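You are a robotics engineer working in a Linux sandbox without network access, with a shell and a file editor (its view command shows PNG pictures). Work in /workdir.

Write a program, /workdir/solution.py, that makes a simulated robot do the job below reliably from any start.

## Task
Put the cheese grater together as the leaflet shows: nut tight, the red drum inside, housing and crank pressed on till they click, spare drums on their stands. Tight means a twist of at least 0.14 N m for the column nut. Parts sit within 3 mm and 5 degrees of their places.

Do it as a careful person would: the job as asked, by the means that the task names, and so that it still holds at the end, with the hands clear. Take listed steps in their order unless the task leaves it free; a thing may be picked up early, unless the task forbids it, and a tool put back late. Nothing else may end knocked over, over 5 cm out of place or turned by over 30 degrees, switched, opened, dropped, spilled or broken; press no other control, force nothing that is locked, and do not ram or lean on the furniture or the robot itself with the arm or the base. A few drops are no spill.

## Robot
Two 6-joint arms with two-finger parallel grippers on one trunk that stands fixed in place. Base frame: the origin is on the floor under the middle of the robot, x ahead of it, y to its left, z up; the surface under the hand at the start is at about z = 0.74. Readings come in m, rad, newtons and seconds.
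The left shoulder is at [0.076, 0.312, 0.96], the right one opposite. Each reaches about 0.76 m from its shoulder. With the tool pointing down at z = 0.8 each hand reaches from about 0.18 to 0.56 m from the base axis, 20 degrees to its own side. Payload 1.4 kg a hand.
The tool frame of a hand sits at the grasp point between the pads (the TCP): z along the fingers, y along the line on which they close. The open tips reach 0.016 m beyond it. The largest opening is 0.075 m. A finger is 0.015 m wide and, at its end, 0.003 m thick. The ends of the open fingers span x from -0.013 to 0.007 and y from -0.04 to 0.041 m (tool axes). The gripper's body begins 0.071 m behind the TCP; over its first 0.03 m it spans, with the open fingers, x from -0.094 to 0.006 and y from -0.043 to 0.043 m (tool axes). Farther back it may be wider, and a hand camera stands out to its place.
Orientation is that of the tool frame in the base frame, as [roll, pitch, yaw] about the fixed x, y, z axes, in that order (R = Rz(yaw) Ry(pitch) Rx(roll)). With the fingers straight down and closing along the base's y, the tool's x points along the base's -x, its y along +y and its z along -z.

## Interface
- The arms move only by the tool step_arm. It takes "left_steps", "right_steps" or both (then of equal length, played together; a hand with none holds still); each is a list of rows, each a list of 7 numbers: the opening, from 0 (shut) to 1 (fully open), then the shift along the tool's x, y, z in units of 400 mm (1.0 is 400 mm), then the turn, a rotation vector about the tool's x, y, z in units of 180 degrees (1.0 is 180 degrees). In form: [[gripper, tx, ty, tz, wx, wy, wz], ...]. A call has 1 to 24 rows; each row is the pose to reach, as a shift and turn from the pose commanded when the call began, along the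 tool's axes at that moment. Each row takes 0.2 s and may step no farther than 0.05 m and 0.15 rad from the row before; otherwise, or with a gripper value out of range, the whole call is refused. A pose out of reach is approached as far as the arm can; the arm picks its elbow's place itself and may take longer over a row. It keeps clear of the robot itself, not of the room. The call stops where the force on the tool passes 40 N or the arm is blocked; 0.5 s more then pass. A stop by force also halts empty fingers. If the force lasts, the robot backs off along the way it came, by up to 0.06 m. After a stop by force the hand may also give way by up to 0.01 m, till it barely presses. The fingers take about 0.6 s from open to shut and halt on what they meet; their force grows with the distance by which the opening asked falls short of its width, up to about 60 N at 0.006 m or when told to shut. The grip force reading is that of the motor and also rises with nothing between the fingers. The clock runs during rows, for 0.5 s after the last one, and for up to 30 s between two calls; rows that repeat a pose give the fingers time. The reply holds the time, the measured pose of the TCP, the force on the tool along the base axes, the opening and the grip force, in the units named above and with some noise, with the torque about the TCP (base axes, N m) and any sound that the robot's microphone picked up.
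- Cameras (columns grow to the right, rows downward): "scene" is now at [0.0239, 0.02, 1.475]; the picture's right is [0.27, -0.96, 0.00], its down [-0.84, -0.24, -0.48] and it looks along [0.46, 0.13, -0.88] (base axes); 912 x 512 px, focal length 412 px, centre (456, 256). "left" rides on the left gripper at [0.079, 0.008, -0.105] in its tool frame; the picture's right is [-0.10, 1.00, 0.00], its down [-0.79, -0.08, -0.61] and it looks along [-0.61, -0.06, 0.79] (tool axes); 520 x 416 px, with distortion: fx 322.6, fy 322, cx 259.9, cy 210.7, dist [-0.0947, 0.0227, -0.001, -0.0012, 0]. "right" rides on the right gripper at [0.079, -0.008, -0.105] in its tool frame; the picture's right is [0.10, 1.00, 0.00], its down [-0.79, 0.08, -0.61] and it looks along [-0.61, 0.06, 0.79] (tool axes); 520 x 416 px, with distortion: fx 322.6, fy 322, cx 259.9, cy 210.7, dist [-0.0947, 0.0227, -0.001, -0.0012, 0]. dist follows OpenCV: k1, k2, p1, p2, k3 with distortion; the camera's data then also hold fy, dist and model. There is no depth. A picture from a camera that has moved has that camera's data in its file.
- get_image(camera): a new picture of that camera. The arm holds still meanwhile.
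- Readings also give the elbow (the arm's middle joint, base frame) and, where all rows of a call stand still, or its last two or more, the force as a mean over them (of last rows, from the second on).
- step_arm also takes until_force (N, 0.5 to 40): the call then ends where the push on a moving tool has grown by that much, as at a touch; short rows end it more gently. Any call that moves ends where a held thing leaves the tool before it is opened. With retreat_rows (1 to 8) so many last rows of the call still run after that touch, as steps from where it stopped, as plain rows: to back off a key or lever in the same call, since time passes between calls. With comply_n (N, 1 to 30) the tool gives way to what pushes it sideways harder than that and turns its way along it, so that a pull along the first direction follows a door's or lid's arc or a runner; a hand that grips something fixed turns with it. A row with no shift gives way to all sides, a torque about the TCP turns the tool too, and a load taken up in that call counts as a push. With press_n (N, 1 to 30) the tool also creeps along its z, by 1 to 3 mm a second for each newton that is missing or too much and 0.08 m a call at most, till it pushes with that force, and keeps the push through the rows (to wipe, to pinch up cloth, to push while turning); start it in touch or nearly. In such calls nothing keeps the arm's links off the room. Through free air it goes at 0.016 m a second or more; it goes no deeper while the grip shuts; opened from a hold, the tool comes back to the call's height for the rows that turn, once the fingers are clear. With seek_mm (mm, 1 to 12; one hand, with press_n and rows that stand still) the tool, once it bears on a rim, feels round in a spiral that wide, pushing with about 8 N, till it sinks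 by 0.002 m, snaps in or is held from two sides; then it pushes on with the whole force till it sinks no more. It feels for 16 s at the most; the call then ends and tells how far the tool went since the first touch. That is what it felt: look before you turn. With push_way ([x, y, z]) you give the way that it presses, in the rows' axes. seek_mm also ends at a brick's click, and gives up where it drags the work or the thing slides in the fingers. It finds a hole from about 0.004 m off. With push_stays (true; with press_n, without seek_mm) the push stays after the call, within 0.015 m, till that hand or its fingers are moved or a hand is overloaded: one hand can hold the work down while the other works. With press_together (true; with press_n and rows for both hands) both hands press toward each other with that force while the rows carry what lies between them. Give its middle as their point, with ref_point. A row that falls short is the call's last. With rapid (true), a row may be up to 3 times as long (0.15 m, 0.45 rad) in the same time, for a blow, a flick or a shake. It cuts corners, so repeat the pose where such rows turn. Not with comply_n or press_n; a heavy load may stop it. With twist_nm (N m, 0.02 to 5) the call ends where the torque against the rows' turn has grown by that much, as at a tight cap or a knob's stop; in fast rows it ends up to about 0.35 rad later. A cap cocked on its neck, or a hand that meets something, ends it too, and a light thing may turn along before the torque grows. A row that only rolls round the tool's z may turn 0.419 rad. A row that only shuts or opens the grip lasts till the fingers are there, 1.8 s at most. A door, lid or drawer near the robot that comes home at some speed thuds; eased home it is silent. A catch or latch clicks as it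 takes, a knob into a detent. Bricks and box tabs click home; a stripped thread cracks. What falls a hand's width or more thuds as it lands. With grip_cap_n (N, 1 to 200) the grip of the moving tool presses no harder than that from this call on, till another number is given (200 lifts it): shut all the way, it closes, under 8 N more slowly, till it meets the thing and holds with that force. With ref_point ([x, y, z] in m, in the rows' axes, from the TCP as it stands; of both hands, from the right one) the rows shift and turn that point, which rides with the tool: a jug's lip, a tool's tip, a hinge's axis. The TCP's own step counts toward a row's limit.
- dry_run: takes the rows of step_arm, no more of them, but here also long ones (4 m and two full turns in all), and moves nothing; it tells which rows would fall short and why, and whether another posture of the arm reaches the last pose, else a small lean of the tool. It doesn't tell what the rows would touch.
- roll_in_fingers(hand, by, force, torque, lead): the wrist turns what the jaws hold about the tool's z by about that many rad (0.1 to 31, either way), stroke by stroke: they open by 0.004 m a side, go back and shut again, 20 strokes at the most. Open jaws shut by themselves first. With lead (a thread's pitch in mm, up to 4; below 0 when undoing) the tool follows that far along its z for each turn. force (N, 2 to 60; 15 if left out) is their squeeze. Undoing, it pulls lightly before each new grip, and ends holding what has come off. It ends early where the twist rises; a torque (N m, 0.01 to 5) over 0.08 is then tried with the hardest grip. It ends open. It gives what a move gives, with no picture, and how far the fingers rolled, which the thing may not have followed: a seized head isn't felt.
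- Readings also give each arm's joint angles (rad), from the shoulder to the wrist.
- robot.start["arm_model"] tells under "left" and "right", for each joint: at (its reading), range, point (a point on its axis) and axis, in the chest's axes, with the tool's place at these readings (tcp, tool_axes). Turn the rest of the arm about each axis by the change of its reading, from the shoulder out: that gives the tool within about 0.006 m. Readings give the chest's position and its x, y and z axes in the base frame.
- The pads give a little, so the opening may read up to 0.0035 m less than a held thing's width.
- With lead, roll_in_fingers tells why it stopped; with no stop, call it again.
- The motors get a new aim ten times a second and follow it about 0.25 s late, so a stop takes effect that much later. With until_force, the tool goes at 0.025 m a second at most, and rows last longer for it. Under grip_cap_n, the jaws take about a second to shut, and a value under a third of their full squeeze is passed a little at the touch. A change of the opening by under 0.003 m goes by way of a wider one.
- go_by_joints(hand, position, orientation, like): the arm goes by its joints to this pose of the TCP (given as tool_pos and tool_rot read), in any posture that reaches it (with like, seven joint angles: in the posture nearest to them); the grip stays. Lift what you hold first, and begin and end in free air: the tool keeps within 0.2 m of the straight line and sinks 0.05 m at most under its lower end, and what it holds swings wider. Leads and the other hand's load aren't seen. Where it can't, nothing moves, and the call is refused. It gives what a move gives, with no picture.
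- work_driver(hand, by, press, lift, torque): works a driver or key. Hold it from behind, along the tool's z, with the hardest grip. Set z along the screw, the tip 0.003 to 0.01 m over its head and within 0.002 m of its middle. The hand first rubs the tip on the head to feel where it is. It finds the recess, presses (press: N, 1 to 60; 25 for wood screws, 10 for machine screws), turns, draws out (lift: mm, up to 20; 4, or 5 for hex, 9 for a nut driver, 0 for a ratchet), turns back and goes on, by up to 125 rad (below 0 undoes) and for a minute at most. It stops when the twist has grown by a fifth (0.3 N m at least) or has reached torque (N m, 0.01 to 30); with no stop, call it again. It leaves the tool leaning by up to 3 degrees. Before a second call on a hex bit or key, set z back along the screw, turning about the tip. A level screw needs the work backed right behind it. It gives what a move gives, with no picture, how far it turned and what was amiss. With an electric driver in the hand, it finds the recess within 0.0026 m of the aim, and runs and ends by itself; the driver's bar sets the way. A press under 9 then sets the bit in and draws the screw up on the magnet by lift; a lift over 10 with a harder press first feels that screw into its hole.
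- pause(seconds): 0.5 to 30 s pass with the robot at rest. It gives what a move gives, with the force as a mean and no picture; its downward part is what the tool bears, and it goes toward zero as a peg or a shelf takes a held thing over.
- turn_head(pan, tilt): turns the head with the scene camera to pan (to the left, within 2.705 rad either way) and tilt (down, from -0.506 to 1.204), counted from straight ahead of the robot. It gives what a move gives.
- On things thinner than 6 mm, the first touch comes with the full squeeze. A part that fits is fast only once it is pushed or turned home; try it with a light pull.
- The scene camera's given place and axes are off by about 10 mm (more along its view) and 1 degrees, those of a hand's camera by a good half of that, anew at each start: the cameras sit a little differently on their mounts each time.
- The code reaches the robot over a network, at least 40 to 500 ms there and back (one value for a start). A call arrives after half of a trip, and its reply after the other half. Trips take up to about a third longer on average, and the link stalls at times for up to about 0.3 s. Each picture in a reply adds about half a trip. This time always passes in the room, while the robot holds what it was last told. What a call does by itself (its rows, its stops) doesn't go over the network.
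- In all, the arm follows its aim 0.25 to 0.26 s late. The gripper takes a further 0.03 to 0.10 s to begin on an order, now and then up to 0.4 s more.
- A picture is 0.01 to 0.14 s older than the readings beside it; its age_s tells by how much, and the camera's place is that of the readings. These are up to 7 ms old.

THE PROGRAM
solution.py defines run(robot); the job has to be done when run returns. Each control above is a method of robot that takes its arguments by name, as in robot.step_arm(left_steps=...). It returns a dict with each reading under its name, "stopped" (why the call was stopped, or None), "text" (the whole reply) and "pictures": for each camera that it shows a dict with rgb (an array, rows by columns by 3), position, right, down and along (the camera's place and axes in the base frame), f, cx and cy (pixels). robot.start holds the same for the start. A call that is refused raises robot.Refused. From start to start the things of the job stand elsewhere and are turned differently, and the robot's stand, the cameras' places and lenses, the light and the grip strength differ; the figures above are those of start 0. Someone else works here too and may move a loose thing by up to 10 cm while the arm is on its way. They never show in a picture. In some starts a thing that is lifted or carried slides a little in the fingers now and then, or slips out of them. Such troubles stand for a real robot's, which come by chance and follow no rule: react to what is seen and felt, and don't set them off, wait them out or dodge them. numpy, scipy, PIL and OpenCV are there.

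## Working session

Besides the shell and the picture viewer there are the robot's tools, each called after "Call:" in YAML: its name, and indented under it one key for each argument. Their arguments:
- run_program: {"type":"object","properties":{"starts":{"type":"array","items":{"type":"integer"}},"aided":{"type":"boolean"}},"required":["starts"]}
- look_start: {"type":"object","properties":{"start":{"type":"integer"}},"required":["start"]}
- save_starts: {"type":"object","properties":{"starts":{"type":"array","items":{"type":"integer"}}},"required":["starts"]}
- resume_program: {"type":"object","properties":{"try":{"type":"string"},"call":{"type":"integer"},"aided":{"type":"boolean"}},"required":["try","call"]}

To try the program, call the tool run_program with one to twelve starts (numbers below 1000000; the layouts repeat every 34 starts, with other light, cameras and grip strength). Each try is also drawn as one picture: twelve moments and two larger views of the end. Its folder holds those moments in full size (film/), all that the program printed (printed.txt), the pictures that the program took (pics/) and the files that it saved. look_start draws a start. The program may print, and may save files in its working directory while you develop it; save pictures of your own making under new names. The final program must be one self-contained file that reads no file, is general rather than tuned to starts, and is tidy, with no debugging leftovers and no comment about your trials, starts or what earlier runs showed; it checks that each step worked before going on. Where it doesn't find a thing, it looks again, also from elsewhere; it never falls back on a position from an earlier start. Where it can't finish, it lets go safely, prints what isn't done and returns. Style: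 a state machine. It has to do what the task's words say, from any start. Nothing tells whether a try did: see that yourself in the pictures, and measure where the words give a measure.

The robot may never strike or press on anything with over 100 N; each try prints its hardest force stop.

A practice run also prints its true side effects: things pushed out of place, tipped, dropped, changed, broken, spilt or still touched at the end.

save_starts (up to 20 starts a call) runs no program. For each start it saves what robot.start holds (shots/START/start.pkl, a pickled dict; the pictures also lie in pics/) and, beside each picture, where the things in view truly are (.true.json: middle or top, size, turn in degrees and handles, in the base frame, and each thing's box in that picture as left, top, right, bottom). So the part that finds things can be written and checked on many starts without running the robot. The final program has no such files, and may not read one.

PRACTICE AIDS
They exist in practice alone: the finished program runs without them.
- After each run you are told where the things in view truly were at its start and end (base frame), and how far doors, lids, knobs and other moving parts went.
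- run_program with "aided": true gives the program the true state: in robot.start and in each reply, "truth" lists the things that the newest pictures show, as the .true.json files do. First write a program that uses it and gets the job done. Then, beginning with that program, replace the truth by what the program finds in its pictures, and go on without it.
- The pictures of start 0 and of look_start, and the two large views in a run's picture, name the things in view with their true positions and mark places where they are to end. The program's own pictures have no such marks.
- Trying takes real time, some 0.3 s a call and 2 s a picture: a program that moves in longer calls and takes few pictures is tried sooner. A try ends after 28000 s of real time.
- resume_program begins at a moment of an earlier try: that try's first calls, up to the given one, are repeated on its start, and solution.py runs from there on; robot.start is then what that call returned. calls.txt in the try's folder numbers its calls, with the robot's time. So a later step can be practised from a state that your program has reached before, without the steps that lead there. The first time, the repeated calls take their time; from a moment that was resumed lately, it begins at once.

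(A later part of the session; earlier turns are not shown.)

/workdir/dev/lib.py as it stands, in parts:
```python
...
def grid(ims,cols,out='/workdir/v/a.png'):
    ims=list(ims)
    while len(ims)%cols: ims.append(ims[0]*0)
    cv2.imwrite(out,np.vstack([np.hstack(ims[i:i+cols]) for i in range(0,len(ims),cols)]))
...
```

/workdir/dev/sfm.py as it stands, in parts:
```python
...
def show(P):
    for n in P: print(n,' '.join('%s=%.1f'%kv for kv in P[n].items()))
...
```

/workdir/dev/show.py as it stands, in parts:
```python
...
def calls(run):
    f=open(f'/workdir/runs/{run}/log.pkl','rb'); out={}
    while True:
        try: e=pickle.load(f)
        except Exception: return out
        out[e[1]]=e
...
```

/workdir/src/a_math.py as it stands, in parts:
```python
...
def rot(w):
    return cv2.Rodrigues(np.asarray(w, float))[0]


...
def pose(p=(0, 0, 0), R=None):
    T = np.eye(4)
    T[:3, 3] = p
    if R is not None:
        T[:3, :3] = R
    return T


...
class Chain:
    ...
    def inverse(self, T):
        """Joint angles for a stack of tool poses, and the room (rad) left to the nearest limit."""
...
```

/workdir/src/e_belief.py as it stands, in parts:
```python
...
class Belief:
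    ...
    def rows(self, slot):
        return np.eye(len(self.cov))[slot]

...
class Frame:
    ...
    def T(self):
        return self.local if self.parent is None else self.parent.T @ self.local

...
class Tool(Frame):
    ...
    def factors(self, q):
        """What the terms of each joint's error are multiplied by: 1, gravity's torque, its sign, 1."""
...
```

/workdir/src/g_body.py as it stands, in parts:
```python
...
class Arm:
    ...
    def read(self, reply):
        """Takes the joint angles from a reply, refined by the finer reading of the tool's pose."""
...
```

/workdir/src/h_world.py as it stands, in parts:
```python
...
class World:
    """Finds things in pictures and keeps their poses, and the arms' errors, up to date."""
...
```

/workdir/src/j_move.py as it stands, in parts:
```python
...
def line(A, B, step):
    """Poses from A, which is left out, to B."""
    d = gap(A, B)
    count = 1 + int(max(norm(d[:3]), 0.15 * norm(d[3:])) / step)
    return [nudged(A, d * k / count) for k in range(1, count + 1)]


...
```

```bash
cd /workdir; sed -n '9,24p' /tmp/top.txt; for R in runs/014*; do echo $R; grep -v "pic\|True q" $R/o.txt | cut -c1-150 | sed -n '13,$p'; done
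```

```text
    1 root      10 -10   65332  13056   9976 S   0.0   0.3   0:16.13 process_a+
    2 root      20   0       0      0      0 S   0.0   0.0   0:00.00 kthreadd
    3 root      20   0       0      0      0 S   0.0   0.0   0:00.00 pool_work+
    4 root       0 -20       0      0      0 I   0.0   0.0   0:00.00 kworker/R+
    1 root      10 -10   65332  13056   9976 S   0.0   0.3   0:16.17 process_a+
    2 root      20   0       0      0      0 S   0.0   0.0   0:00.00 kthreadd
    3 root      20   0       0      0      0 S   0.0   0.0   0:00.00 pool_work+
    4 root       0 -20       0      0      0 I   0.0   0.0   0:00.00 kworker/R+
 3441 agent     20   0  524224 143492  51972 R  86.6   3.5   0:03.18 python3.13
 3445 agent     20   0  523200 143596  52112 R  77.0   3.5   0:02.76 python3.13
 3435 agent     20   0  433056 118456  49020 R  19.2   2.9   0:02.86 python3.13
  440 root      20   0   22980  17272   5548 S   4.8   0.4   0:30.91 python3.13
 3423 agent     20   0  588808 210380  52992 R  49.5   5.2   0:11.27 python3.13
 3435 agent     20   0  589896 210520  53084 R  49.5   5.2   0:13.06 python3.13
 3441 agent     20   0  589896 210712  53268 R  49.5   5.2   0:11.85 python3.13
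 3445 agent     20   0  589896 210820  53372 R  49.5   5.2   0:12.41 python3.13
runs/014_start10
     find chute True 0.65 err [365.6 948.  -15.5] tilt 100.3/0
== #6 t=7 real=44 cpu=20 calibrate 
     board False q0.85 n162 s49 d[ 0.1 -0.1 -1.4 -0.4 -0.2 -0.1] 
== #25 t=66 real=106 cpu=23 choose 
== #25 t=66 real=106 cpu=23 locate column
     column False q0.18 n67 s4 d[-0.2 -0.3  0.   0.1 -0.2 -0.1] err [-3.3 -6.5 -1.4] tilt 1.1/0
     housing False q0.15 n68 s1 d[ 0.7  0.1  0.9 -0.   0.2 -0. ] err [ -1.  -13.7  -8. ] tilt 1.0/0
     find housing True 0.95 err [113.6  20.3 -30.4] tilt 73.3/0
     find column True 1.06 err [ 89.9 -26.2 -33.2] tilt 139.9/0
== #26 t=66 real=122 cpu=33 inspect column
     find column True 0.67 err [74.3  9.5  0.6] tilt 0.4/0
== #28 t=81 real=138 cpu=38 plan column
== #34 t=94 real=158 cpu=39 carry column
== #36 t=97 real=164 cpu=39 fit column
   > up #40 h 23.9 [ 1.1  0.4 23.9] [ 0.  -0.1 -0. ] F [-3.3, -3.5, -3.1] M [0.0, -0.06, 0.05] w 0.0335
   > dab #41 h 8.8 [2.  0.6 8.8] [ 0.1 -0.3  0. ] F [1.0, 0.9, 0.8] M [-0.01, -0.03, 0.04] w 0.0335
   > up #45 h 22.7 [ 1.3  0.6 22.7] [ 0.2 -0.3  0. ] F [4.6, 1.2, -1.3] M [0.02, 0.01, -0.01] w 0.0335
   > dab #46 h 9.2 [1.9 0.5 9.2] [ 0.3 -0.5  0. ] F [1.4, 1.0, -0.3] M [0.02, 0.04, 0.0] w 0.0335
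   > up #49 h 21.8 [ 0.7  0.2 21.8] [ 0.1 -0.2  0. ] F [1.9, 1.0, -1.3] M [-0.01, -0.02, 0.0] w 0.0335
   > dab #50 h 12.2 [ 0.8  0.4 12.2] [ 0.2 -0.4  0. ] F [-1.5, -0.1, -0.4] M [0.01, 0.0, 0.0] w 0.0335
   > in #51 h 4.4 [2.  0.3 4.4] [ 0.2 -0.7  0. ] F [1.0, -0.3, 3.2] M [-0.04, 0.09, 0.02] w 0.0335
   > seen #52 h 4.7 [1.9 0.9 4.7] [ 0.3 -0.7  0. ] F [1.0, -0.3, 3.2] M [-0.04, 0.09, 0.02] w 0.0335
   truth column [0.377, -0.042, 0.813] 90.0 1
   > left #55 h 3.9 [ 3.9 -1.5  3.9] [-0.1  2.1 -1.8] F [2.6, 2.2, -2.0] M [0.03, 0.0, 0.02] w 0.0554
   truth column [0.382, -0.042, 0.814] 89.0 5
== #55 t=122 real=212 cpu=42 choose column
== #55 t=122 real=212 cpu=42 locate nut
== #56 t=122 real=215 cpu=43 inspect nut
     column False q0.38 n159 s27 d[-0.4  0.5 -0.9  0.  -0.3 -0.7] err [76.9 -9.6 -1.6] tilt 2.2/5
     find nut True 1.27 err [-3.9 -5.2  1.8] tilt 0.6/0
== #59 t=132 real=228 cpu=44 plan nut
== #68 t=150 real=250 cpu=45 carry nut
     column False q0.40 n481 s38 d[ 1.1 -1.8 -1.2  2.3  1.2 -0. ] err [76.7 -9.9 -1.3] tilt 2.2/5
== #71 t=159 real=268 cpu=46 fit nut
     column False q0.40 n457 s42 d[ 0.9 -1.8 -1.1  2.5  1.1 -0. ] err [ 76.6 -10.   -1.3] tilt 2.2/5
   > aligned #75 h 18.7 [ 0.3  1.4 18.7] [ 0.5  0.1 -0.6] F [6.3, 2.0, -1.0] M [-0.03, 0.02, -0.02] w 0.0267
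     column False q0.54 n333 s62 d[ 2.5 -3.9  0.2  1.   0.2 -1.4] err [ 76.5 -10.1  -1.3] tilt 2.2/5
   > watched #77 h 17.0 [-0.1  1.2 17. ] [ 0.2 -0.2 -0.1] F [2.9, 1.4, 0.6] M [-0.01, 0.04, -0.05] w 0.0267
   truth nut [0.499, -0.042, 0.797] -49.0 1
     column False q0.40 n455 s46 d[ 0.7 -2.3 -0.6  2.6  0.9 -0.1] err [ 76.6 -10.2  -1.4] tilt 2.2/5
   > aligned #78 h 17.3 [ 0.1  1.2 17.3] [ 0.6 -0.2 -0.4] F [2.9, 1.4, 0.6] M [-0.01, 0.04, -0.05] w 0.0267
   > dab #79 h 7.0 [0.3 0.6 7. ] [ 0.1 -0.1 -0.3] F [3.3, 0.2, 2.6] M [0.0, -0.01, -0.02] w 0.0267
     column False q0.40 n411 s40 d[ 0.8 -2.3 -0.3  1.9  1.1 -0.2] err [ 76.7 -10.1  -1.4] tilt 2.2/5
     board False q0.80 n174 s40 d[ 0.1 -0.  -0.2 -0.1  0.1  0.1] 
     column False q0.35 n379 s47 d[ 0.1 -2.1  1.9  0.9  0.2 -1.8] err [ 76.6 -10.2  -1.4] tilt 2.2/5
   > seen #81 h 6.8 [-0.1  0.8  6.8] [ 0.7  0.3 -0.8] F [3.3, 0.2, 2.6] M [0.0, -0.01, -0.02] w 0.0267
   truth nut [0.499, -0.043, 0.787] -48.0 0
     column False q0.41 n456 s42 d[ 0.3 -2.4 -0.5  2.6  0.2 -0.2] err [ 77.7 -10.1  -1.4] tilt 2.3/5
   > aligned #85 h 19.2 [ 1.1  0.8 19.2] [ 0.8 -0.  -0.4] F [-2.1, -1.6, -0.1] M [0.06, -0.03, -0.01] w 0.0267
   > dab #86 h 8.0 [0.3 0.4 8. ] [ 0.3  0.1 -0.2] F [4.5, 1.1, 2.1] M [0.02, 0.15, 0.02] w 0.0267
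     column False q0.40 n411 s41 d[ 0.6 -2.1 -0.9  1.8  1.2 -0. ] err [ 77.7 -10.1  -1.4] tilt 2.3/5
     board False q0.80 n173 s42 d[ 0.1  0.1 -0.1 -0.2  0.   0.1] 
     column False q0.34 n369 s43 d[ 0.2 -2.1  1.5  0.8  0.4 -1.5] err [ 77.6 -10.1  -1.4] tilt 2.3/5
   > seen #88 h 7.0 [-0.2  0.6  7. ] [ 0.5  0.1 -0.9] F [4.5, 1.1, 2.1] M [0.02, 0.15, 0.02] w 0.0267
   truth nut [0.499, -0.043, 0.787] -48.0 0
   > aligned #91 h 16.9 [ 0.1 -0.2 16.9] [ 0.4 -0.1 -0. ] F [8.4, 3.3, -1.6] M [0.01, 0.07, 0.07] w 0.0267
   > dab #92 h 12.1 [ 1.8  0.2 12.1] [ 0.2 -0.5  0.1] F [0.2, 0.6, 3.4] M [-0.07, 0.07, 0.01] w 0.0267
     column False q0.38 n412 s16 d[ 0.3 -0.7 -0.7  0.7  0.7  0.4] err [77.6 -9.5 -2.1] tilt 3.1/5
     column False q0.32 n365 s56 d[ 0.2 -2.2  1.3  0.8  0.3 -1.3] err [77.6 -9.7 -2.1] tilt 3.1/5
   > seen #94 h 12.6 [ 2.4  0.7 12.6] [-1.6 -1.4 -0.3] F [0.2, 0.6, 3.4] M [-0.07, 0.07, 0.01] w 0.0267
   truth nut [0.501, -0.043, 0.793] -47.0 1
== #94 t=186 real=334 cpu=50 fit2 nut
runs/014_start20
     find chute True 1.08 err [-8.5  5.8  0.2] tilt 2.3/0
== #6 t=6 real=44 cpu=20 calibrate 
== #25 t=64 real=104 cpu=24 choose 
== #25 t=64 real=104 cpu=24 locate column
== #26 t=64 real=106 cpu=24 inspect column
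     find column True 0.98 err [-6.8 -0.2 -0.7] tilt 0.4/0
== #28 t=68 real=118 cpu=28 plan column
== #34 t=79 real=131 cpu=28 carry column
== #36 t=81 real=136 cpu=29 fit column
   > up #38 h 22.9 [ 0.7 -0.5 22.9] [-0.1 -0.  -0.1] F [-0.2, -0.8, 0.3] M [-0.02, 0.01, 0.0] w 0.0333
   > dab #39 h 9.7 [0.2 0.  9.7] [ 0.1 -0.1 -0. ] F [-2.4, -1.8, -0.4] M [0.0, -0.01, 0.03] w 0.0333
   > up #43 h 19.6 [-0.6 -0.5 19.6] [-0.   0.3 -0.1] F [-3.1, -2.0, -1.8] M [0.03, -0.02, -0.04] w 0.0333
   > dab #44 h 11.7 [ 1.5 -0.1 11.7] [ 0.2 -0.4 -0.1] F [0.1, 0.4, -0.3] M [0.01, 0.04, 0.02] w 0.0333
   > up #46 h 22.2 [ 0.4 -0.2 22.2] [-0.1  0.  -0. ] F [-0.8, -1.6, -2.4] M [0.03, 0.0, 0.0] w 0.0333
   > dab #47 h 12.8 [ 1.4  0.4 12.8] [ 0.3 -0.6 -0.1] F [-1.7, 0.3, -0.2] M [-0.01, 0.03, -0.02] w 0.0333
   > in #48 h 0.8 [ 0.9 -0.8  0.8] [ 0.  -0.4  0.1] F [-2.2, -1.1, 0.3] M [0.0, 0.04, -0.02] w 0.0333
   > seen #49 h 0.9 [ 0.5 -0.1  0.9] [ 0.1 -0.3  0.2] F [-2.2, -1.1, 0.3] M [0.0, 0.04, -0.02] w 0.0333
   truth column [0.458, -0.093, 0.81] -90.0 1
   > left #52 h 1.0 [ 0.2 -0.2  1. ] [-0.2  0.5  0.2] F [2.2, 0.1, -2.1] M [0.0, -0.04, -0.02] w 0.0551
   truth column [0.458, -0.093, 0.809] -90.0 0
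== #52 t=101 real=177 cpu=32 choose column
== #52 t=101 real=177 cpu=32 locate nut
== #53 t=101 real=180 cpu=32 inspect nut
     find nut True 1.32 err [-10.3  -2.6   2. ] tilt 1.1/0
== #55 t=106 real=185 cpu=33 plan nut
== #61 t=114 real=197 cpu=34 carry nut
== #63 t=117 real=206 cpu=34 fit nut
   > aligned #65 h 18.1 [-0.2 -0.3 18.1] [ 0.4 -0.  -0.4] F [-1.7, -1.2, 0.4] M [0.01, 0.03, 0.04] w 0.0266
   > watched #68 h 17.3 [ 0.   0.  17.3] [ 0.  -0.2 -0.2] F [-2.0, -1.5, 0.5] M [0.05, 0.03, 0.0] w 0.0266
   truth nut [0.499, -0.093, 0.798] 3.0 1
   > aligned #69 h 17.7 [ 0.   0.3 17.7] [ 0.3 -0.3  0.3] F [-2.0, -1.5, 0.5] M [0.05, 0.03, 0.0] w 0.0266
   > dab #70 h 7.3 [ 1.1 -0.1  7.3] [ 0.3 -0.  -0. ] F [1.2, 0.7, 2.6] M [-0.11, 0.18, 0.01] w 0.0266
   > seen #72 h 7.0 [0.5 0.3 7. ] [ 0.8  0.3 -0.5] F [1.2, 0.7, 2.6] M [-0.11, 0.18, 0.01] w 0.0266
   truth nut [0.499, -0.093, 0.787] 3.0 0
   > aligned #75 h 17.6 [ 0.5 -0.3 17.6] [ 0.6  0.2 -0.2] F [0.7, 0.0, -1.0] M [0.04, -0.03, -0.04] w 0.0266
   > dab #76 h 10.0 [ 1.2  0.2 10. ] [ 0.1 -0.3 -0. ] F [-0.5, -1.0, 1.0] M [-0.01, 0.07, 0.02] w 0.0266
   > seen #78 h 9.8 [0.8 0.4 9.8] [ 0.1 -0.2  0.1] F [-0.5, -1.0, 1.0] M [-0.01, 0.07, 0.02] w 0.0266
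   truth nut [0.5, -0.093, 0.79] 3.0 1
   > aligned #81 h 16.8 [-0.6 -0.5 16.8] [ 0.2  0.2 -0.2] F [-4.6, -1.1, -1.7] M [-0.02, -0.07, 0.0] w 0.0266
   > dab #82 h 7.5 [0.2 0.4 7.5] [ 0.1 -0.1  0. ] F [-6.8, -3.2, 0.1] M [0.19, -0.1, -0.01] w 0.0266
   > seen #84 h 7.3 [0.6 0.1 7.3] [-1.   0.4  0. ] F [-6.8, -3.2, 0.1] M [0.19, -0.1, -0.01] w 0.0266
   truth nut [0.499, -0.093, 0.787] 3.0 0
== #84 t=143 real=274 cpu=39 fit2 nut
runs/014_start29
     find chute True 1.10 err [-7.6 -7.2  0.3] tilt 1.4/0
== #6 t=6 real=45 cpu=21 calibrate 
== #26 t=65 real=108 cpu=25 choose 
== #26 t=65 real=108 cpu=25 locate column
     housing False q0.24 n103 s10 d[-1.7 -0.7 -0.6  0.1 -0.4 -0.4] err [-5.3 -4.5  0.8] tilt 0.7/0
     find housing True 1.11 err [ 58.9  25.5 -24.1] tilt 69.0/0
== #27 t=65 real=122 cpu=32 inspect column
     find column True 1.03 err [-5.9 -4.5 -0.8] tilt 0.3/0
== #29 t=75 real=133 cpu=36 plan column
== #36 t=86 real=149 cpu=37 carry column
== #38 t=89 real=154 cpu=37 fit column
   > up #40 h 21.6 [-0.6 -1.2 21.6] [ 0.2 -0.   0. ] F [1.1, 1.3, -0.5] M [0.03, 0.05, 0.07] w 0.0335
   > dab #41 h 9.7 [1.2 0.2 9.7] [ 0.2 -0.   0.1] F [4.3, 2.7, 0.1] M [0.02, 0.07, 0.0] w 0.0335
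   > up #45 h 18.9 [ 0.3 -0.4 18.9] [ 0.   0.5 -0.3] F [2.9, 2.5, -1.1] M [0.0, 0.08, 0.03] w 0.0335
   > dab #46 h 11.2 [ 0.3 -0.4 11.2] [ 0.   0.1 -0.1] F [0.0, -0.7, -0.4] M [0.05, 0.01, 0.0] w 0.0335
   > up #49 h 22.9 [-0.4 -0.3 22.9] [-0.1  0.1  0. ] F [0.2, -0.9, -2.0] M [0.02, 0.0, 0.02] w 0.0335
   > dab #50 h 13.3 [ 0.2  1.2 13.3] [ 0.3 -0.4  0.2] F [-3.2, -2.3, -0.8] M [0.05, 0.02, 0.03] w 0.0335
   > up #53 h 22.4 [ 0.4  0.1 22.4] [ 0.1 -0.1  0.1] F [-1.0, -0.5, -2.1] M [0.06, 0.01, 0.0] w 0.0335
   > dab #54 h 17.0 [ 2.6  1.2 17. ] [ 0.3 -0.6  0. ] F [-8.0, -3.9, -1.0] M [0.02, -0.05, 0.0] w 0.0335
   > up #58 h 23.1 [ 0.2 -0.1 23.1] [-0.1 -0.3 -0.1] F [-1.1, -0.8, -1.6] M [0.02, 0.02, 0.01] w 0.0335
   > dab #59 h 18.1 [ 2.4  1.4 18.1] [ 0.3 -0.6 -0.2] F [-5.2, -2.6, -2.3] M [-0.01, -0.02, -0.01] w 0.0335
   > up #62 h 22.7 [ 0.9  1.1 22.7] [ 0.2 -0.3  0. ] F [2.4, 2.0, 0.1] M [-0.01, 0.04, 0.03] w 0.0335
   > dab #63 h 16.6 [ 3.   2.4 16.6] [ 0.4 -0.8  0. ] F [0.7, 0.1, 0.6] M [-0.01, 0.0, -0.01] w 0.0335
   > up #67 h 19.1 [-3.1 -0.5 19.1] [-0.1  0.6  0. ] F [0.3, -0.4, -2.8] M [-0.02, -0.03, 0.01] w 0.0335
   > dab #68 h 16.6 [ 2.9  3.7 16.6] [ 0.5 -0.8  0.1] F [-2.7, -2.8, -0.7] M [0.04, 0.0, 0.0] w 0.0335
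   > up #71 h 20.2 [-0.2 -0.2 20.2] [-0.1  0.1 -0. ] F [4.7, 2.6, -0.8] M [-0.02, 0.04, -0.01] w 0.0335
   > dab #72 h 15.8 [ 2.2  2.2 15.8] [ 0.3 -0.5  0.1] F [0.1, -1.4, 0.0] M [0.0, -0.1, 0.03] w 0.0335
   > up #75 h 21.2 [-1.4 -0.  21.2] [0.  0.2 0.2] F [-3.1, -1.9, -2.0] M [-0.01, -0.03, 0.02] w 0.0335
   > dab #76 h 17.6 [ 3.3  1.2 17.6] [ 0.4 -0.8 -0.1] F [-0.3, -0.1, -1.0] M [0.01, 0.01, -0.02] w 0.0335
   > up #79 h 25.1 [ 1.4  1.5 25.1] [ 0.2 -0.3 -0.1] F [-0.5, -0.6, -1.8] M [0.0, 0.04, 0.01] w 0.0335
   > dab #80 h 16.0 [ 2.6  2.8 16. ] [ 0.4 -0.7  0.1] F [1.2, 0.9, 0.2] M [-0.02, -0.14, -0.01] w 0.0335
   > up #84 h 23.6 [ 1.1  0.7 23.6] [ 0.1 -0.4 -0.1] F [-0.6, 0.3, -0.8] M [0.01, -0.01, -0.05] w 0.0335
   > dab #85 h 16.5 [ 3.7  2.3 16.5] [ 0.4 -0.6 -0.1] F [-3.1, -0.8, 0.2] M [-0.01, 0.02, -0.03] w 0.0335
   > up #88 h 24.6 [-1.1 -0.2 24.6] [ 0.1  0.  -0.1] F [1.7, 2.2, -0.1] M [-0.03, 0.08, 0.01] w 0.0335
   > dab #89 h 13.0 [ 0.7  1.3 13. ] [ 0.3 -0.7 -0. ] F [3.4, 2.6, 0.3] M [-0.02, 0.06, 0.02] w 0.0335
   > up #93 h 24.1 [ 0.9  1.2 24.1] [ 0.1  0.2 -0.2] F [-5.0, -2.7, -0.9] M [0.06, 0.0, 0.01] w 0.0335
   > dab #94 h 15.6 [ 1.9  0.8 15.6] [ 0.1 -0.4 -0.2] F [-1.4, 1.0, 1.8] M [-0.01, -0.13, -0.05] w 0.0335
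   > up #96 h 22.3 [ 1.3 -1.  22.3] [-0.  -0.2  0.1] F [6.2, 2.9, -1.6] M [0.04, -0.01, 0.0] w 0.0335
   > dab #97 h 12.6 [ 1.2  0.  12.6] [ 0.2 -0.4  0.1] F [1.8, 1.0, 0.2] M [-0.02, 0.04, -0.04] w 0.0335
   > in #98 h -0.1 [-0.2 -0.1 -0.1] [-0.1  0.1  0.2] F [-1.8, -1.7, 0.4] M [-0.02, 0.0, 0.04] w 0.0335
   > seen #99 h 0.4 [0.2 0.  0.4] [-0.  -0.   0.1] F [-1.8, -1.7, 0.4] M [-0.02, 0.0, 0.04] w 0.0335
   truth column [0.557, -0.044, 0.81] -90.0 1
   > left #102 h 0.4 [ 0.  -0.1  0.4] [-0.2  0.4  0. ] F [-1.5, -1.2, -3.0] M [0.03, -0.02, 0.02] w 0.0554
   truth column [0.558, -0.044, 0.809] -90.0 0
== #102 t=168 real=308 cpu=44 choose column
== #102 t=168 real=308 cpu=44 locate nut
     blue drum False q0.18 n48 s6 d[ 0.7  0.  -2.   0.1 -0.4 -0.8] 
     find blue drum True 0.68 
== #103 t=168 real=311 cpu=46 inspect nut
     find nut True 1.35 err [-9.8 -4.4  0.7] tilt 1.7/0
== #106 t=178 real=322 cpu=47 plan nut
Traceback (most recent call last):
  File "solution.py", line 1993, in drive
    state=job.step(state) if hasattr(job,'step') else state()
                                                      ~~~~~^^
AttributeError: 'NoneType' object has no attribute 'arm'

runs/014_start3
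     find chute True 1.11 err [-18.7 -13.4  -2.1] tilt 100.2/0
== #6 t=6 real=45 cpu=22 calibrate 
== #25 t=63 real=108 cpu=25 choose 
== #25 t=63 real=108 cpu=25 locate column
     housing False q0.19 n53 s6 d[ 1.1  0.2  0.8 -0.1  0.3 -0.2] err [-11.   -9.1  -1.5] tilt 1.2/0
     chute False q0.13 n51 s9 d[ 0.6 -1.2  0.2 -0.   0.1  0.6] 
     housing False q0.42 n101 s1 d[ 0.6 -0.7 -0.1 -1.1  3.5  0.1] err [110.7  -9.5 -31.4] tilt 100.7/0
     find housing True 1.00 err [110.7  -9.5 -31.4] tilt 100.7/0
     find chute True 0.79 
== #26 t=63 real=123 cpu=33 inspect column
     find column True 1.16 err [-14.3  -6.5  -1.9] tilt 0.4/0
== #28 t=75 real=139 cpu=38 plan column
== #34 t=88 real=156 cpu=39 carry column
== #36 t=92 real=169 cpu=40 fit column
   > up #40 h 23.2 [-1.  -1.5 23.2] [-0.2 -0.1  0. ] F [-5.1, -2.9, 0.1] M [-0.01, -0.06, -0.07] w 0.0332
   > dab #41 h 19.3 [-1.5 -2.1 19.3] [-0.4  0.2 -0.2] F [-2.9, -2.0, 2.7] M [-0.06, -0.26, -0.11] w 0.0332
   > up #42 h 22.5 [-0.8 -0.2 22.5] [-0.   0.2 -0.1] F [-6.1, -4.7, 0.5] M [-0.03, -0.06, -0.07] w 0.0332
   > dab #43 h 18.1 [-1.3 -0.3 18.1] [-0.1  0.3 -0.1] F [-2.5, -0.8, 3.3] M [-0.09, -0.29, -0.07] w 0.0332
   > up #48 h 22.6 [-0.   0.7 22.6] [-0.2 -1.   0.1] F [-0.4, 0.3, -0.8] M [-0.02, 0.04, 0.01] w 0.0332
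   > dab #49 h 19.3 [-0.1  0.6 19.3] [ 0.1 -0.2 -0.1] F [0.2, 1.5, 4.3] M [-0.09, -0.3, -0.09] w 0.0332
   > up #52 h 20.6 [-0.9  0.2 20.6] [-0.1  0.2 -0.1] F [-5.4, -3.0, -1.9] M [0.02, -0.06, 0.0] w 0.0332
   > dab #53 h 19.4 [ 0.2  1.3 19.4] [-0.  -0.  -0.1] F [1.1, 1.0, 4.3] M [-0.11, -0.27, -0.06] w 0.0332
   > up #55 h 21.1 [-0.9  1.3 21.1] [-0.  0.  0.] F [-1.1, 0.8, -1.0] M [-0.03, -0.07, -0.01] w 0.0332
   > dab #56 h 19.1 [ 0.   1.7 19.1] [ 0.2 -0.2 -0.1] F [-3.1, -0.7, 2.5] M [0.02, -0.26, -0.02] w 0.0332
   > up #59 h 22.8 [ 2.2  1.8 22.8] [ 0.2 -0.1  0.1] F [-0.3, 0.3, 0.1] M [0.05, -0.02, 0.02] w 0.0332
   > dab #60 h 19.3 [ 1.7  2.5 19.3] [ 0.4 -0.3  0. ] F [0.6, 0.7, 3.5] M [-0.06, -0.25, -0.05] w 0.0332
   > up #64 h 20.2 [-1.3  0.6 20.2] [0.1 0.1 0.2] F [3.1, 2.1, -1.1] M [0.03, 0.02, -0.03] w 0.0332
   > dab #65 h 17.8 [-0.9  1.4 17.8] [0.3 0.1 0.1] F [1.5, 1.3, 4.1] M [-0.05, -0.38, -0.03] w 0.0332
   > up #67 h 21.7 [-1.2  0.2 21.7] [-0.1  0.2 -0.2] F [-3.3, -1.7, -0.9] M [0.03, 0.02, 0.03] w 0.0332
   > dab #68 h 17.6 [ 0.4  3.3 17.6] [ 0.6 -0.5 -0. ] F [-2.0, -0.1, 2.9] M [-0.03, -0.33, -0.01] w 0.0332
   > up #73 h 22.7 [ 2.3  0.5 22.7] [ 0.1 -0.6 -0.2] F [-4.3, -1.9, -1.5] M [0.01, -0.02, -0.04] w 0.0332
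   > dab #74 h 18.9 [ 2.8  2.3 18.9] [ 0.4 -0.5  0.1] F [-2.4, -1.0, 2.8] M [-0.03, -0.19, -0.01] w 0.0332
   > up #77 h 20.8 [-0.5  0.4 20.8] [ 0.1 -0.1 -0. ] F [3.7, 2.2, -1.3] M [0.02, 0.02, 0.01] w 0.0332
   > dab #78 h 17.1 [-0.7  0.6 17.1] [ 0.2 -0.2 -0. ] F [1.3, 0.7, 2.5] M [-0.01, -0.31, -0.04] w 0.0332
   > up #81 h 22.4 [ 0.8  1.5 22.4] [ 0.  -0.7  0. ] F [1.4, 0.9, -0.2] M [-0.02, 0.0, 0.0] w 0.0332
   > dab #82 h 17.7 [ 1.4  3.5 17.7] [ 0.7 -0.4 -0. ] F [-1.3, 0.3, 3.5] M [-0.04, -0.28, -0.03] w 0.0332
   > up #84 h 22.0 [ 2.1 -1.3 22. ] [-0.1 -0.4 -0.1] F [1.7, 1.9, -0.5] M [0.01, 0.07, -0.07] w 0.0332
   > dab #85 h 18.0 [ 0.1 -1.6 18. ] [ 0.1 -0.1 -0. ] F [2.7, 3.3, 3.5] M [-0.08, -0.35, -0.06] w 0.0332
   > up #89 h 20.5 [-1.4 -1.6 20.5] [-0.3 -0.7 -0.1] F [-1.1, -0.9, -1.5] M [0.0, -0.02, -0.07] w 0.0332
   > dab #90 h 19.0 [ 1.3  1.5 19. ] [ 0.5 -0.6 -0.2] F [-0.1, 0.4, 2.1] M [-0.02, -0.18, -0.03] w 0.0332
   > up #93 h 24.1 [ 2.8  1.5 24.1] [ 0.3 -0.1 -0. ] F [0.3, -1.1, -0.7] M [-0.01, 0.01, -0.04] w 0.0332
   > dab #94 h 18.5 [ 2.2  1.8 18.5] [ 0.5 -0.5 -0. ] F [4.3, 2.8, 3.8] M [-0.04, -0.35, -0.1] w 0.0332
   > up #100 h 22.4 [-1.  -0.6 22.4] [-0.1 -0.7  0.2] F [2.6, 3.0, -0.8] M [0.01, 0.02, -0.04] w 0.0332
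   > dab #101 h 18.5 [ 0.4  0.1 18.5] [ 0.4 -0.5  0. ] F [-1.3, 0.1, 3.2] M [-0.05, -0.27, -0.03] w 0.0332
   > up #103 h 22.2 [ 1.4  2.4 22.2] [ 0.2 -0.4  0.2] F [-0.4, -0.6, 0.5] M [0.02, 0.05, 0.03] w 0.0332
   > dab #104 h 18.6 [ 1.8  2.1 18.6] [ 0.3 -0.3 -0.1] F [-0.5, -0.5, 3.0] M [-0.06, -0.23, -0.01] w 0.0332
   > up #106 h 22.1 [ 0.4 -1.1 22.1] [-0.1 -0.   0.2] F [3.4, 2.7, -1.5] M [0.01, 0.04, 0.01] w 0.0332
   > dab #107 h 18.3 [ 4.4  2.  18.3] [ 0.7 -0.8  0.1] F [-1.0, -0.5, 3.3] M [-0.05, -0.28, 0.01] w 0.0332
   > up #109 h 21.7 [-2.4  0.8 21.7] [0.1 0.  0.1] F [0.7, 0.1, -2.6] M [0.04, -0.03, -0.03] w 0.0332
   > dab #110 h 17.6 [-0.4 -0.4 17.6] [ 0.3 -0.3 -0.1] F [-3.8, -3.0, 3.2] M [-0.01, -0.3, -0.04] w 0.0332
   > up #112 h 22.1 [ 2.1  0.9 22.1] [ 0.1 -0.3 -0.2] F [-2.8, -0.7, -1.4] M [0.0, -0.05, -0.01] w 0.0332
   > dab #113 h 17.7 [ 3.9  2.8 17.7] [ 0.3 -0.3 -0.2] F [-0.1, 0.2, 2.4] M [-0.03, -0.2, -0.01] w 0.0332
   > up #114 h 20.4 [ 0.3 -2.  20.4] [-0.2  0.3  0.2] F [5.5, 4.0, -1.0] M [0.03, 0.06, -0.05] w 0.0332
   > dab #115 h 17.6 [ 0.4 -1.4 17.6] [ 0.2 -0.3 -0. ] F [4.6, 3.3, 3.4] M [-0.05, -0.29, -0.07] w 0.0332
Traceback (most recent call last):
  File "solution.py", line 1993, in drive
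    state=job.step(state) if hasattr(job,'step') else state()
                                                      ~~~~~^^
  File "solution.py", line 2007, in fit
    j.enter(); j.enter(); j.enter()
    ~~~~~~~^^
  File "solution.py", line 1844, in enter
    raise Mishap(f"the {self.part.name} does not go in")
<run_path>.Mishap: the column does not go in
```

```bash
cd /workdir; cat > dev/fr.py <<'E'
exec(open('dev/show.py').read())
def lags(run):
    L=calls(run); W=World(L[0][3]); out=[]; T={}
    for n in sorted(L)[1:]:
        name,_,kw,r=L[n]
        if name=='get_image': continue
        if name=='go_by_joints': T[kw['hand']]=pose(kw['position'],Rotation.from_euler('xyz',kw['orientation']).as_matrix())
        for k,a in enumerate(W.arms):
            qp=a.q; a.read(r); rows=kw.get(a.hand+'_steps')
            if rows is None: continue
            P=[T[a.hand]]+[T[a.hand]@pose(np.array(x[1:4])*.4,rot(np.array(x[4:])*np.pi)) for x in rows]; T[a.hand]=P[-1]; Q=a.chain.inverse(np.array(P))[0]
            out.append([np.full(6,k),np.full(6,n),Q[-1]-a.q,a.q-qp,Q[-1]-Q[max(0,len(Q)-5)],a.tool.factors(a.q)[1],np.full(6,rows[-1][0]==0),np.full(6,len(rows))])
    return np.array(out)
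if __name__=='__main__':
    ims=[]
    for run in sys.argv[1:]:
        D=lags(run)
        for j in (0,1,2,3,4):
            im=np.full((300,330,3),255,np.uint8); sc=[0,20,-30,-70,70][j]; o=[160,30,30,100,160][j]
            for g in range(-30,31,10): cv2.line(im,(0,150-g*4),(330,150-g*4),(0,0,0) if g==0 else (220,)*3)
            for d in D[:,:,j]:
                if abs(d[3])>.005 and abs(d[4])>.003 and d[3]*d[4]>0:
                    x=int(o+d[5]*sc) if j else int(d[1]*3); cv2.drawMarker(im,(x,int(150-d[2]*4000)),(0,0,255) if d[4]>0 else (255,0,0),[cv2.MARKER_SQUARE,cv2.MARKER_CROSS][int(d[6])],[4,8][int(d[0])])
            cv2.rectangle(im,(0,0),(329,299),0); ims.append(im)
    grid(ims,5)
E
python3 dev/fr.py 014_start10 014_start20 014_start29 014_start3
```

```text
(no output)
```

View /workdir/v/a.png

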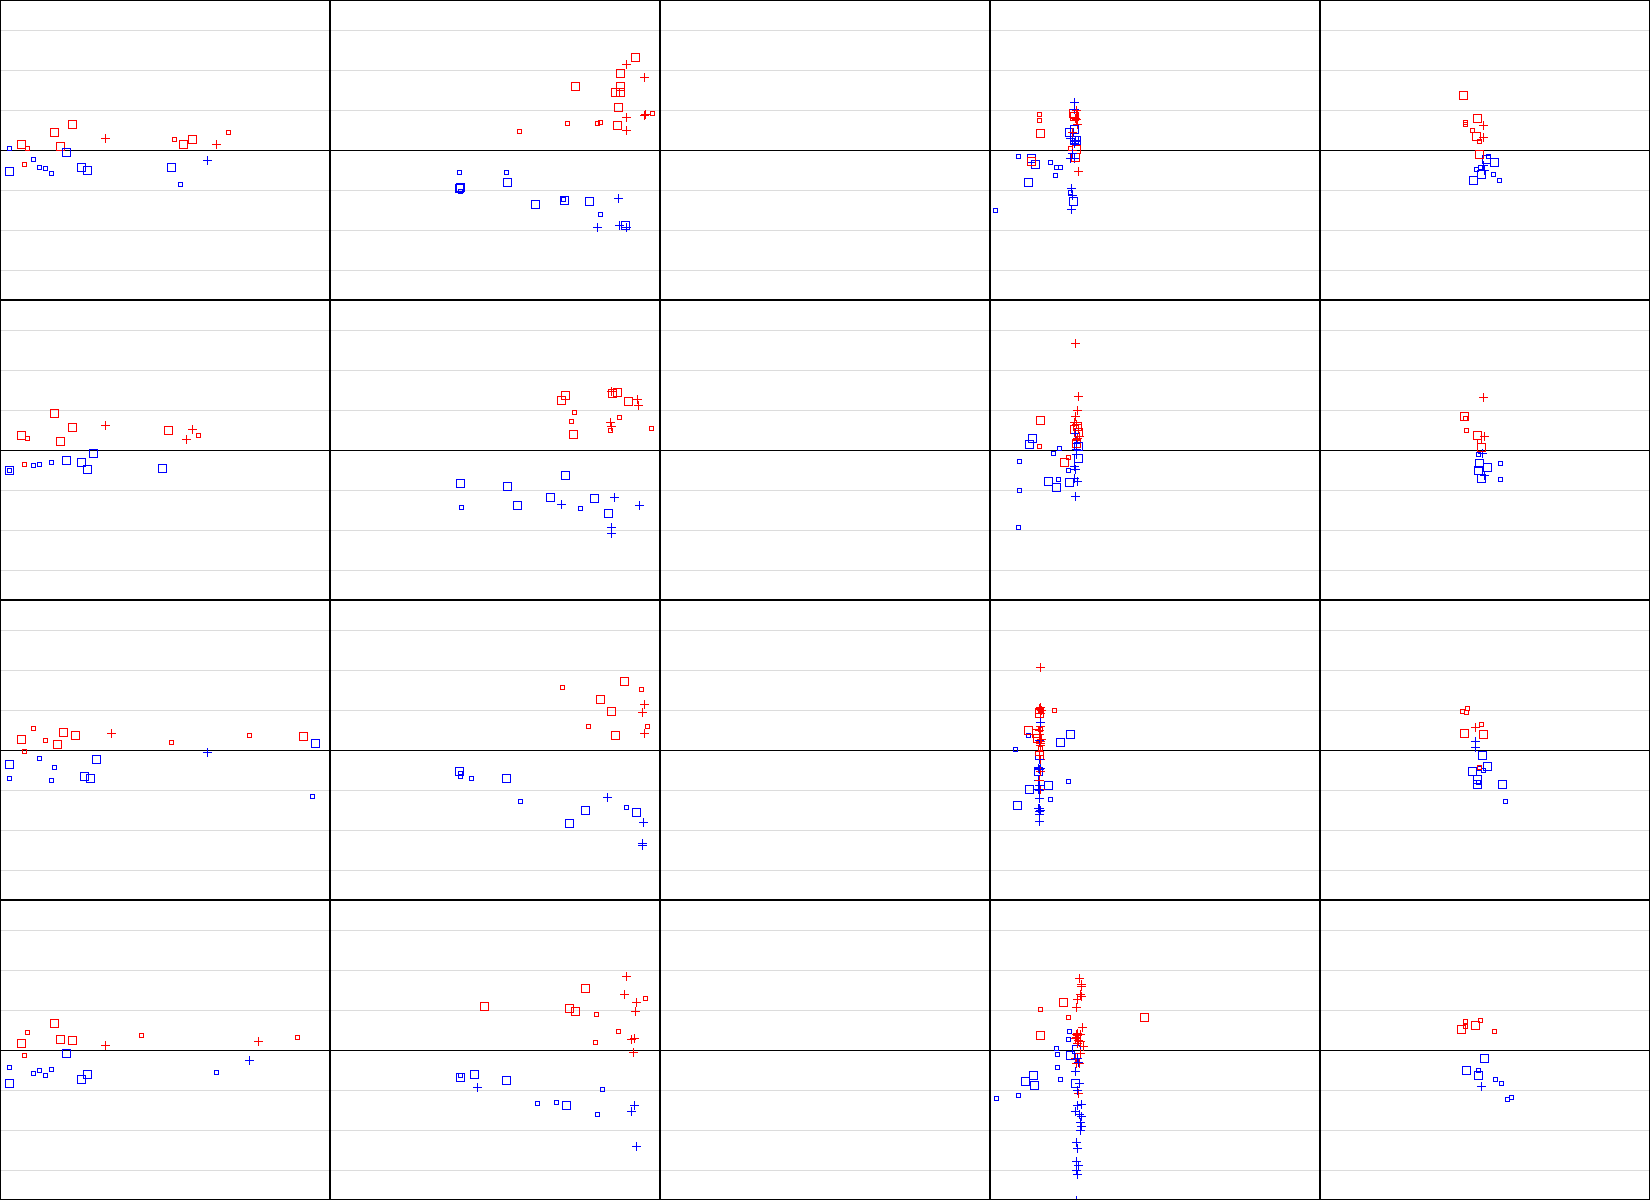

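```bash
cd /workdir; cat > /tmp/a.py <<'E'
__name__='x'; exec(open('dev/fr.py').read())
Ds={r:lags(r) for r in '014_start10 014_start20 014_start29 014_start3'.split()}
D=np.concatenate([d if r!='014_start3' else d[d[:,1,0]<40] for r,d in Ds.items()])
for j in range(6):
    d=D[:,:,j]; d=d[(abs(d[:,3])>.005)&(abs(d[:,4])>.003)&(d[:,3]*d[:,4]>0)]; s=np.sign(d[:,4]); t=abs(d[:,5]); m=t.mean()
    X=np.c_[s,s*(t-m),np.ones(len(s)),t-m,d[:,6]]; c=np.linalg.lstsq(X,d[:,2]*1e3,rcond=1e-3)[0]; print(j,len(d),'tq %.1f..%.1f mean %.1f'%(d[:,5].min(),d[:,5].max(),m),np.round(c,2).tolist(),'res %.1f'%np.std(X@c-d[:,2]*1e3))
for d in Ds['014_start29']:
    if 38<=d[1,0]<=68: print(int(d[1,0]),int(d[7,0]),'lag',d[2,1:4]*1e3,'moved',d[3,1:4]*1e3,'tq',d[5,1:4])
E
python3 /tmp/a.py; python3 dev/show.py 014_start10 6 26 28 77
```

```text
0 83 tq 0.0..0.0 mean 0.0 [3.57, 0.0, -0.91, 0.0, 1.22] res 2.5
1 107 tq 5.0..14.6 mean 11.0 [12.22, 0.82, -1.94, -0.32, -0.74] res 3.9
2 160 tq 4.4..6.8 mean 6.3 [5.41, 3.09, -0.14, 0.26, -5.95] res 6.8
3 158 tq -0.8..1.3 mean 0.5 [4.6, 2.91, 0.53, -5.7, -0.94] res 5.9
4 70 tq -0.3..0.4 mean 0.1 [5.34, 16.53, -0.13, 7.35, 1.94] res 2.8
5 85 tq -0.0..0.0 mean 0.0 [5.14, -9.2, -0.67, -13.87, 1.83] res 3.1
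39 2 lag [ 15.3 -13.6   2.3] moved [  0.6  29.2 -31.3] tq [14.1  6.7  0.7]
41 8 lag [ 3.2 -1.9 -4.7] moved [ 21.8   8.6 -30.1] tq [14.2  6.7  0.7]
42 3 lag [-19.2 -23.7  20.6] moved [ -2.5 -17.8  25.1] tq [14.2  6.7  0.7]
43 2 lag [-24.7  -4.4   1.7] moved [  1.3 -22.   23.2] tq [14.2  6.7  0.7]
44 1 lag [-29.    9.6  -5.6] moved [-0.5  1.  -1.2] tq [14.2  6.7  0.7]
46 7 lag [-10.   11.1 -15.1] moved [ -0.4  34.2 -38.6] tq [14.2  6.7  0.7]
47 3 lag [-23.9 -14.3   2.6] moved [-11.2 -13.9  32.9] tq [14.1  6.7  0.7]
48 1 lag [-24.9  -1.3 -11.6] moved [  0.6 -14.7   8. ] tq [14.2  6.7  0.7]
50 8 lag [ 1.8 -6.8 -1.3] moved [ -0.8  44.  -53.6] tq [14.1  6.7  0.7]
51 2 lag [ -7.9 -26.    9.8] moved [ -1.9 -20.1  39.4] tq [14.1  6.7  0.7]
52 1 lag [ -2.5 -30.4  11.2] moved [ 1.3 -2.   0.6] tq [14.1  6.7  0.7]
53 1 lag [ -1.9 -21.4   8.6] moved [ -0.2 -14.7   4.4] tq [14.2  6.7  0.7]
54 8 lag [ -0.   -0.2 -10.1] moved [  3.7  17.8 -30.8] tq [14.2  6.7  0.7]
55 2 lag [-18.3 -20.9   5.8] moved [ -4.1 -18.8  34.4] tq [14.2  6.7  0.7]
57 15 lag [15.7 -1.1  0.2] moved [  736.4   454.5 -1563.1] tq [10.1  4.9  1.1]
59 9 lag [  0.4   4.4 -16.1] moved [  7.8   7.8 -22.3] tq [14.2  6.7  0.7]
60 1 lag [-21.8  -7.2  -9.8] moved [ -2.7 -28.   44.1] tq [14.2  6.7  0.7]
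61 1 lag [-12.7   4.2 -12.1] moved [-2.4  3.3 -8.7] tq [14.2  6.7  0.7]
62 1 lag [ 0.2 -5.2  0.1] moved [  0.7  12.9 -14. ] tq [14.2  6.7  0.7]
63 8 lag [ 1.9  3.3 -7.5] moved [  4.2  20.3 -33.9] tq [14.2  6.7  0.7]
64 2 lag [-20.6 -23.8   9.1] moved [-4.5 -8.7 32. ] tq [14.2  6.7  0.7]
65 1 lag [-13.1 -26.3   9. ] moved [ 0.3 -1.1  1.8] tq [14.2  6.7  0.7]
66 1 lag [ -9.6 -30.7  10. ] moved [-1.1  1.1  0.3] tq [14.1  6.7  0.7]
68 7 lag [-0.7 -2.4 -4.6] moved [  1.4  16.  -43.4] tq [14.2  6.7  0.7]
```

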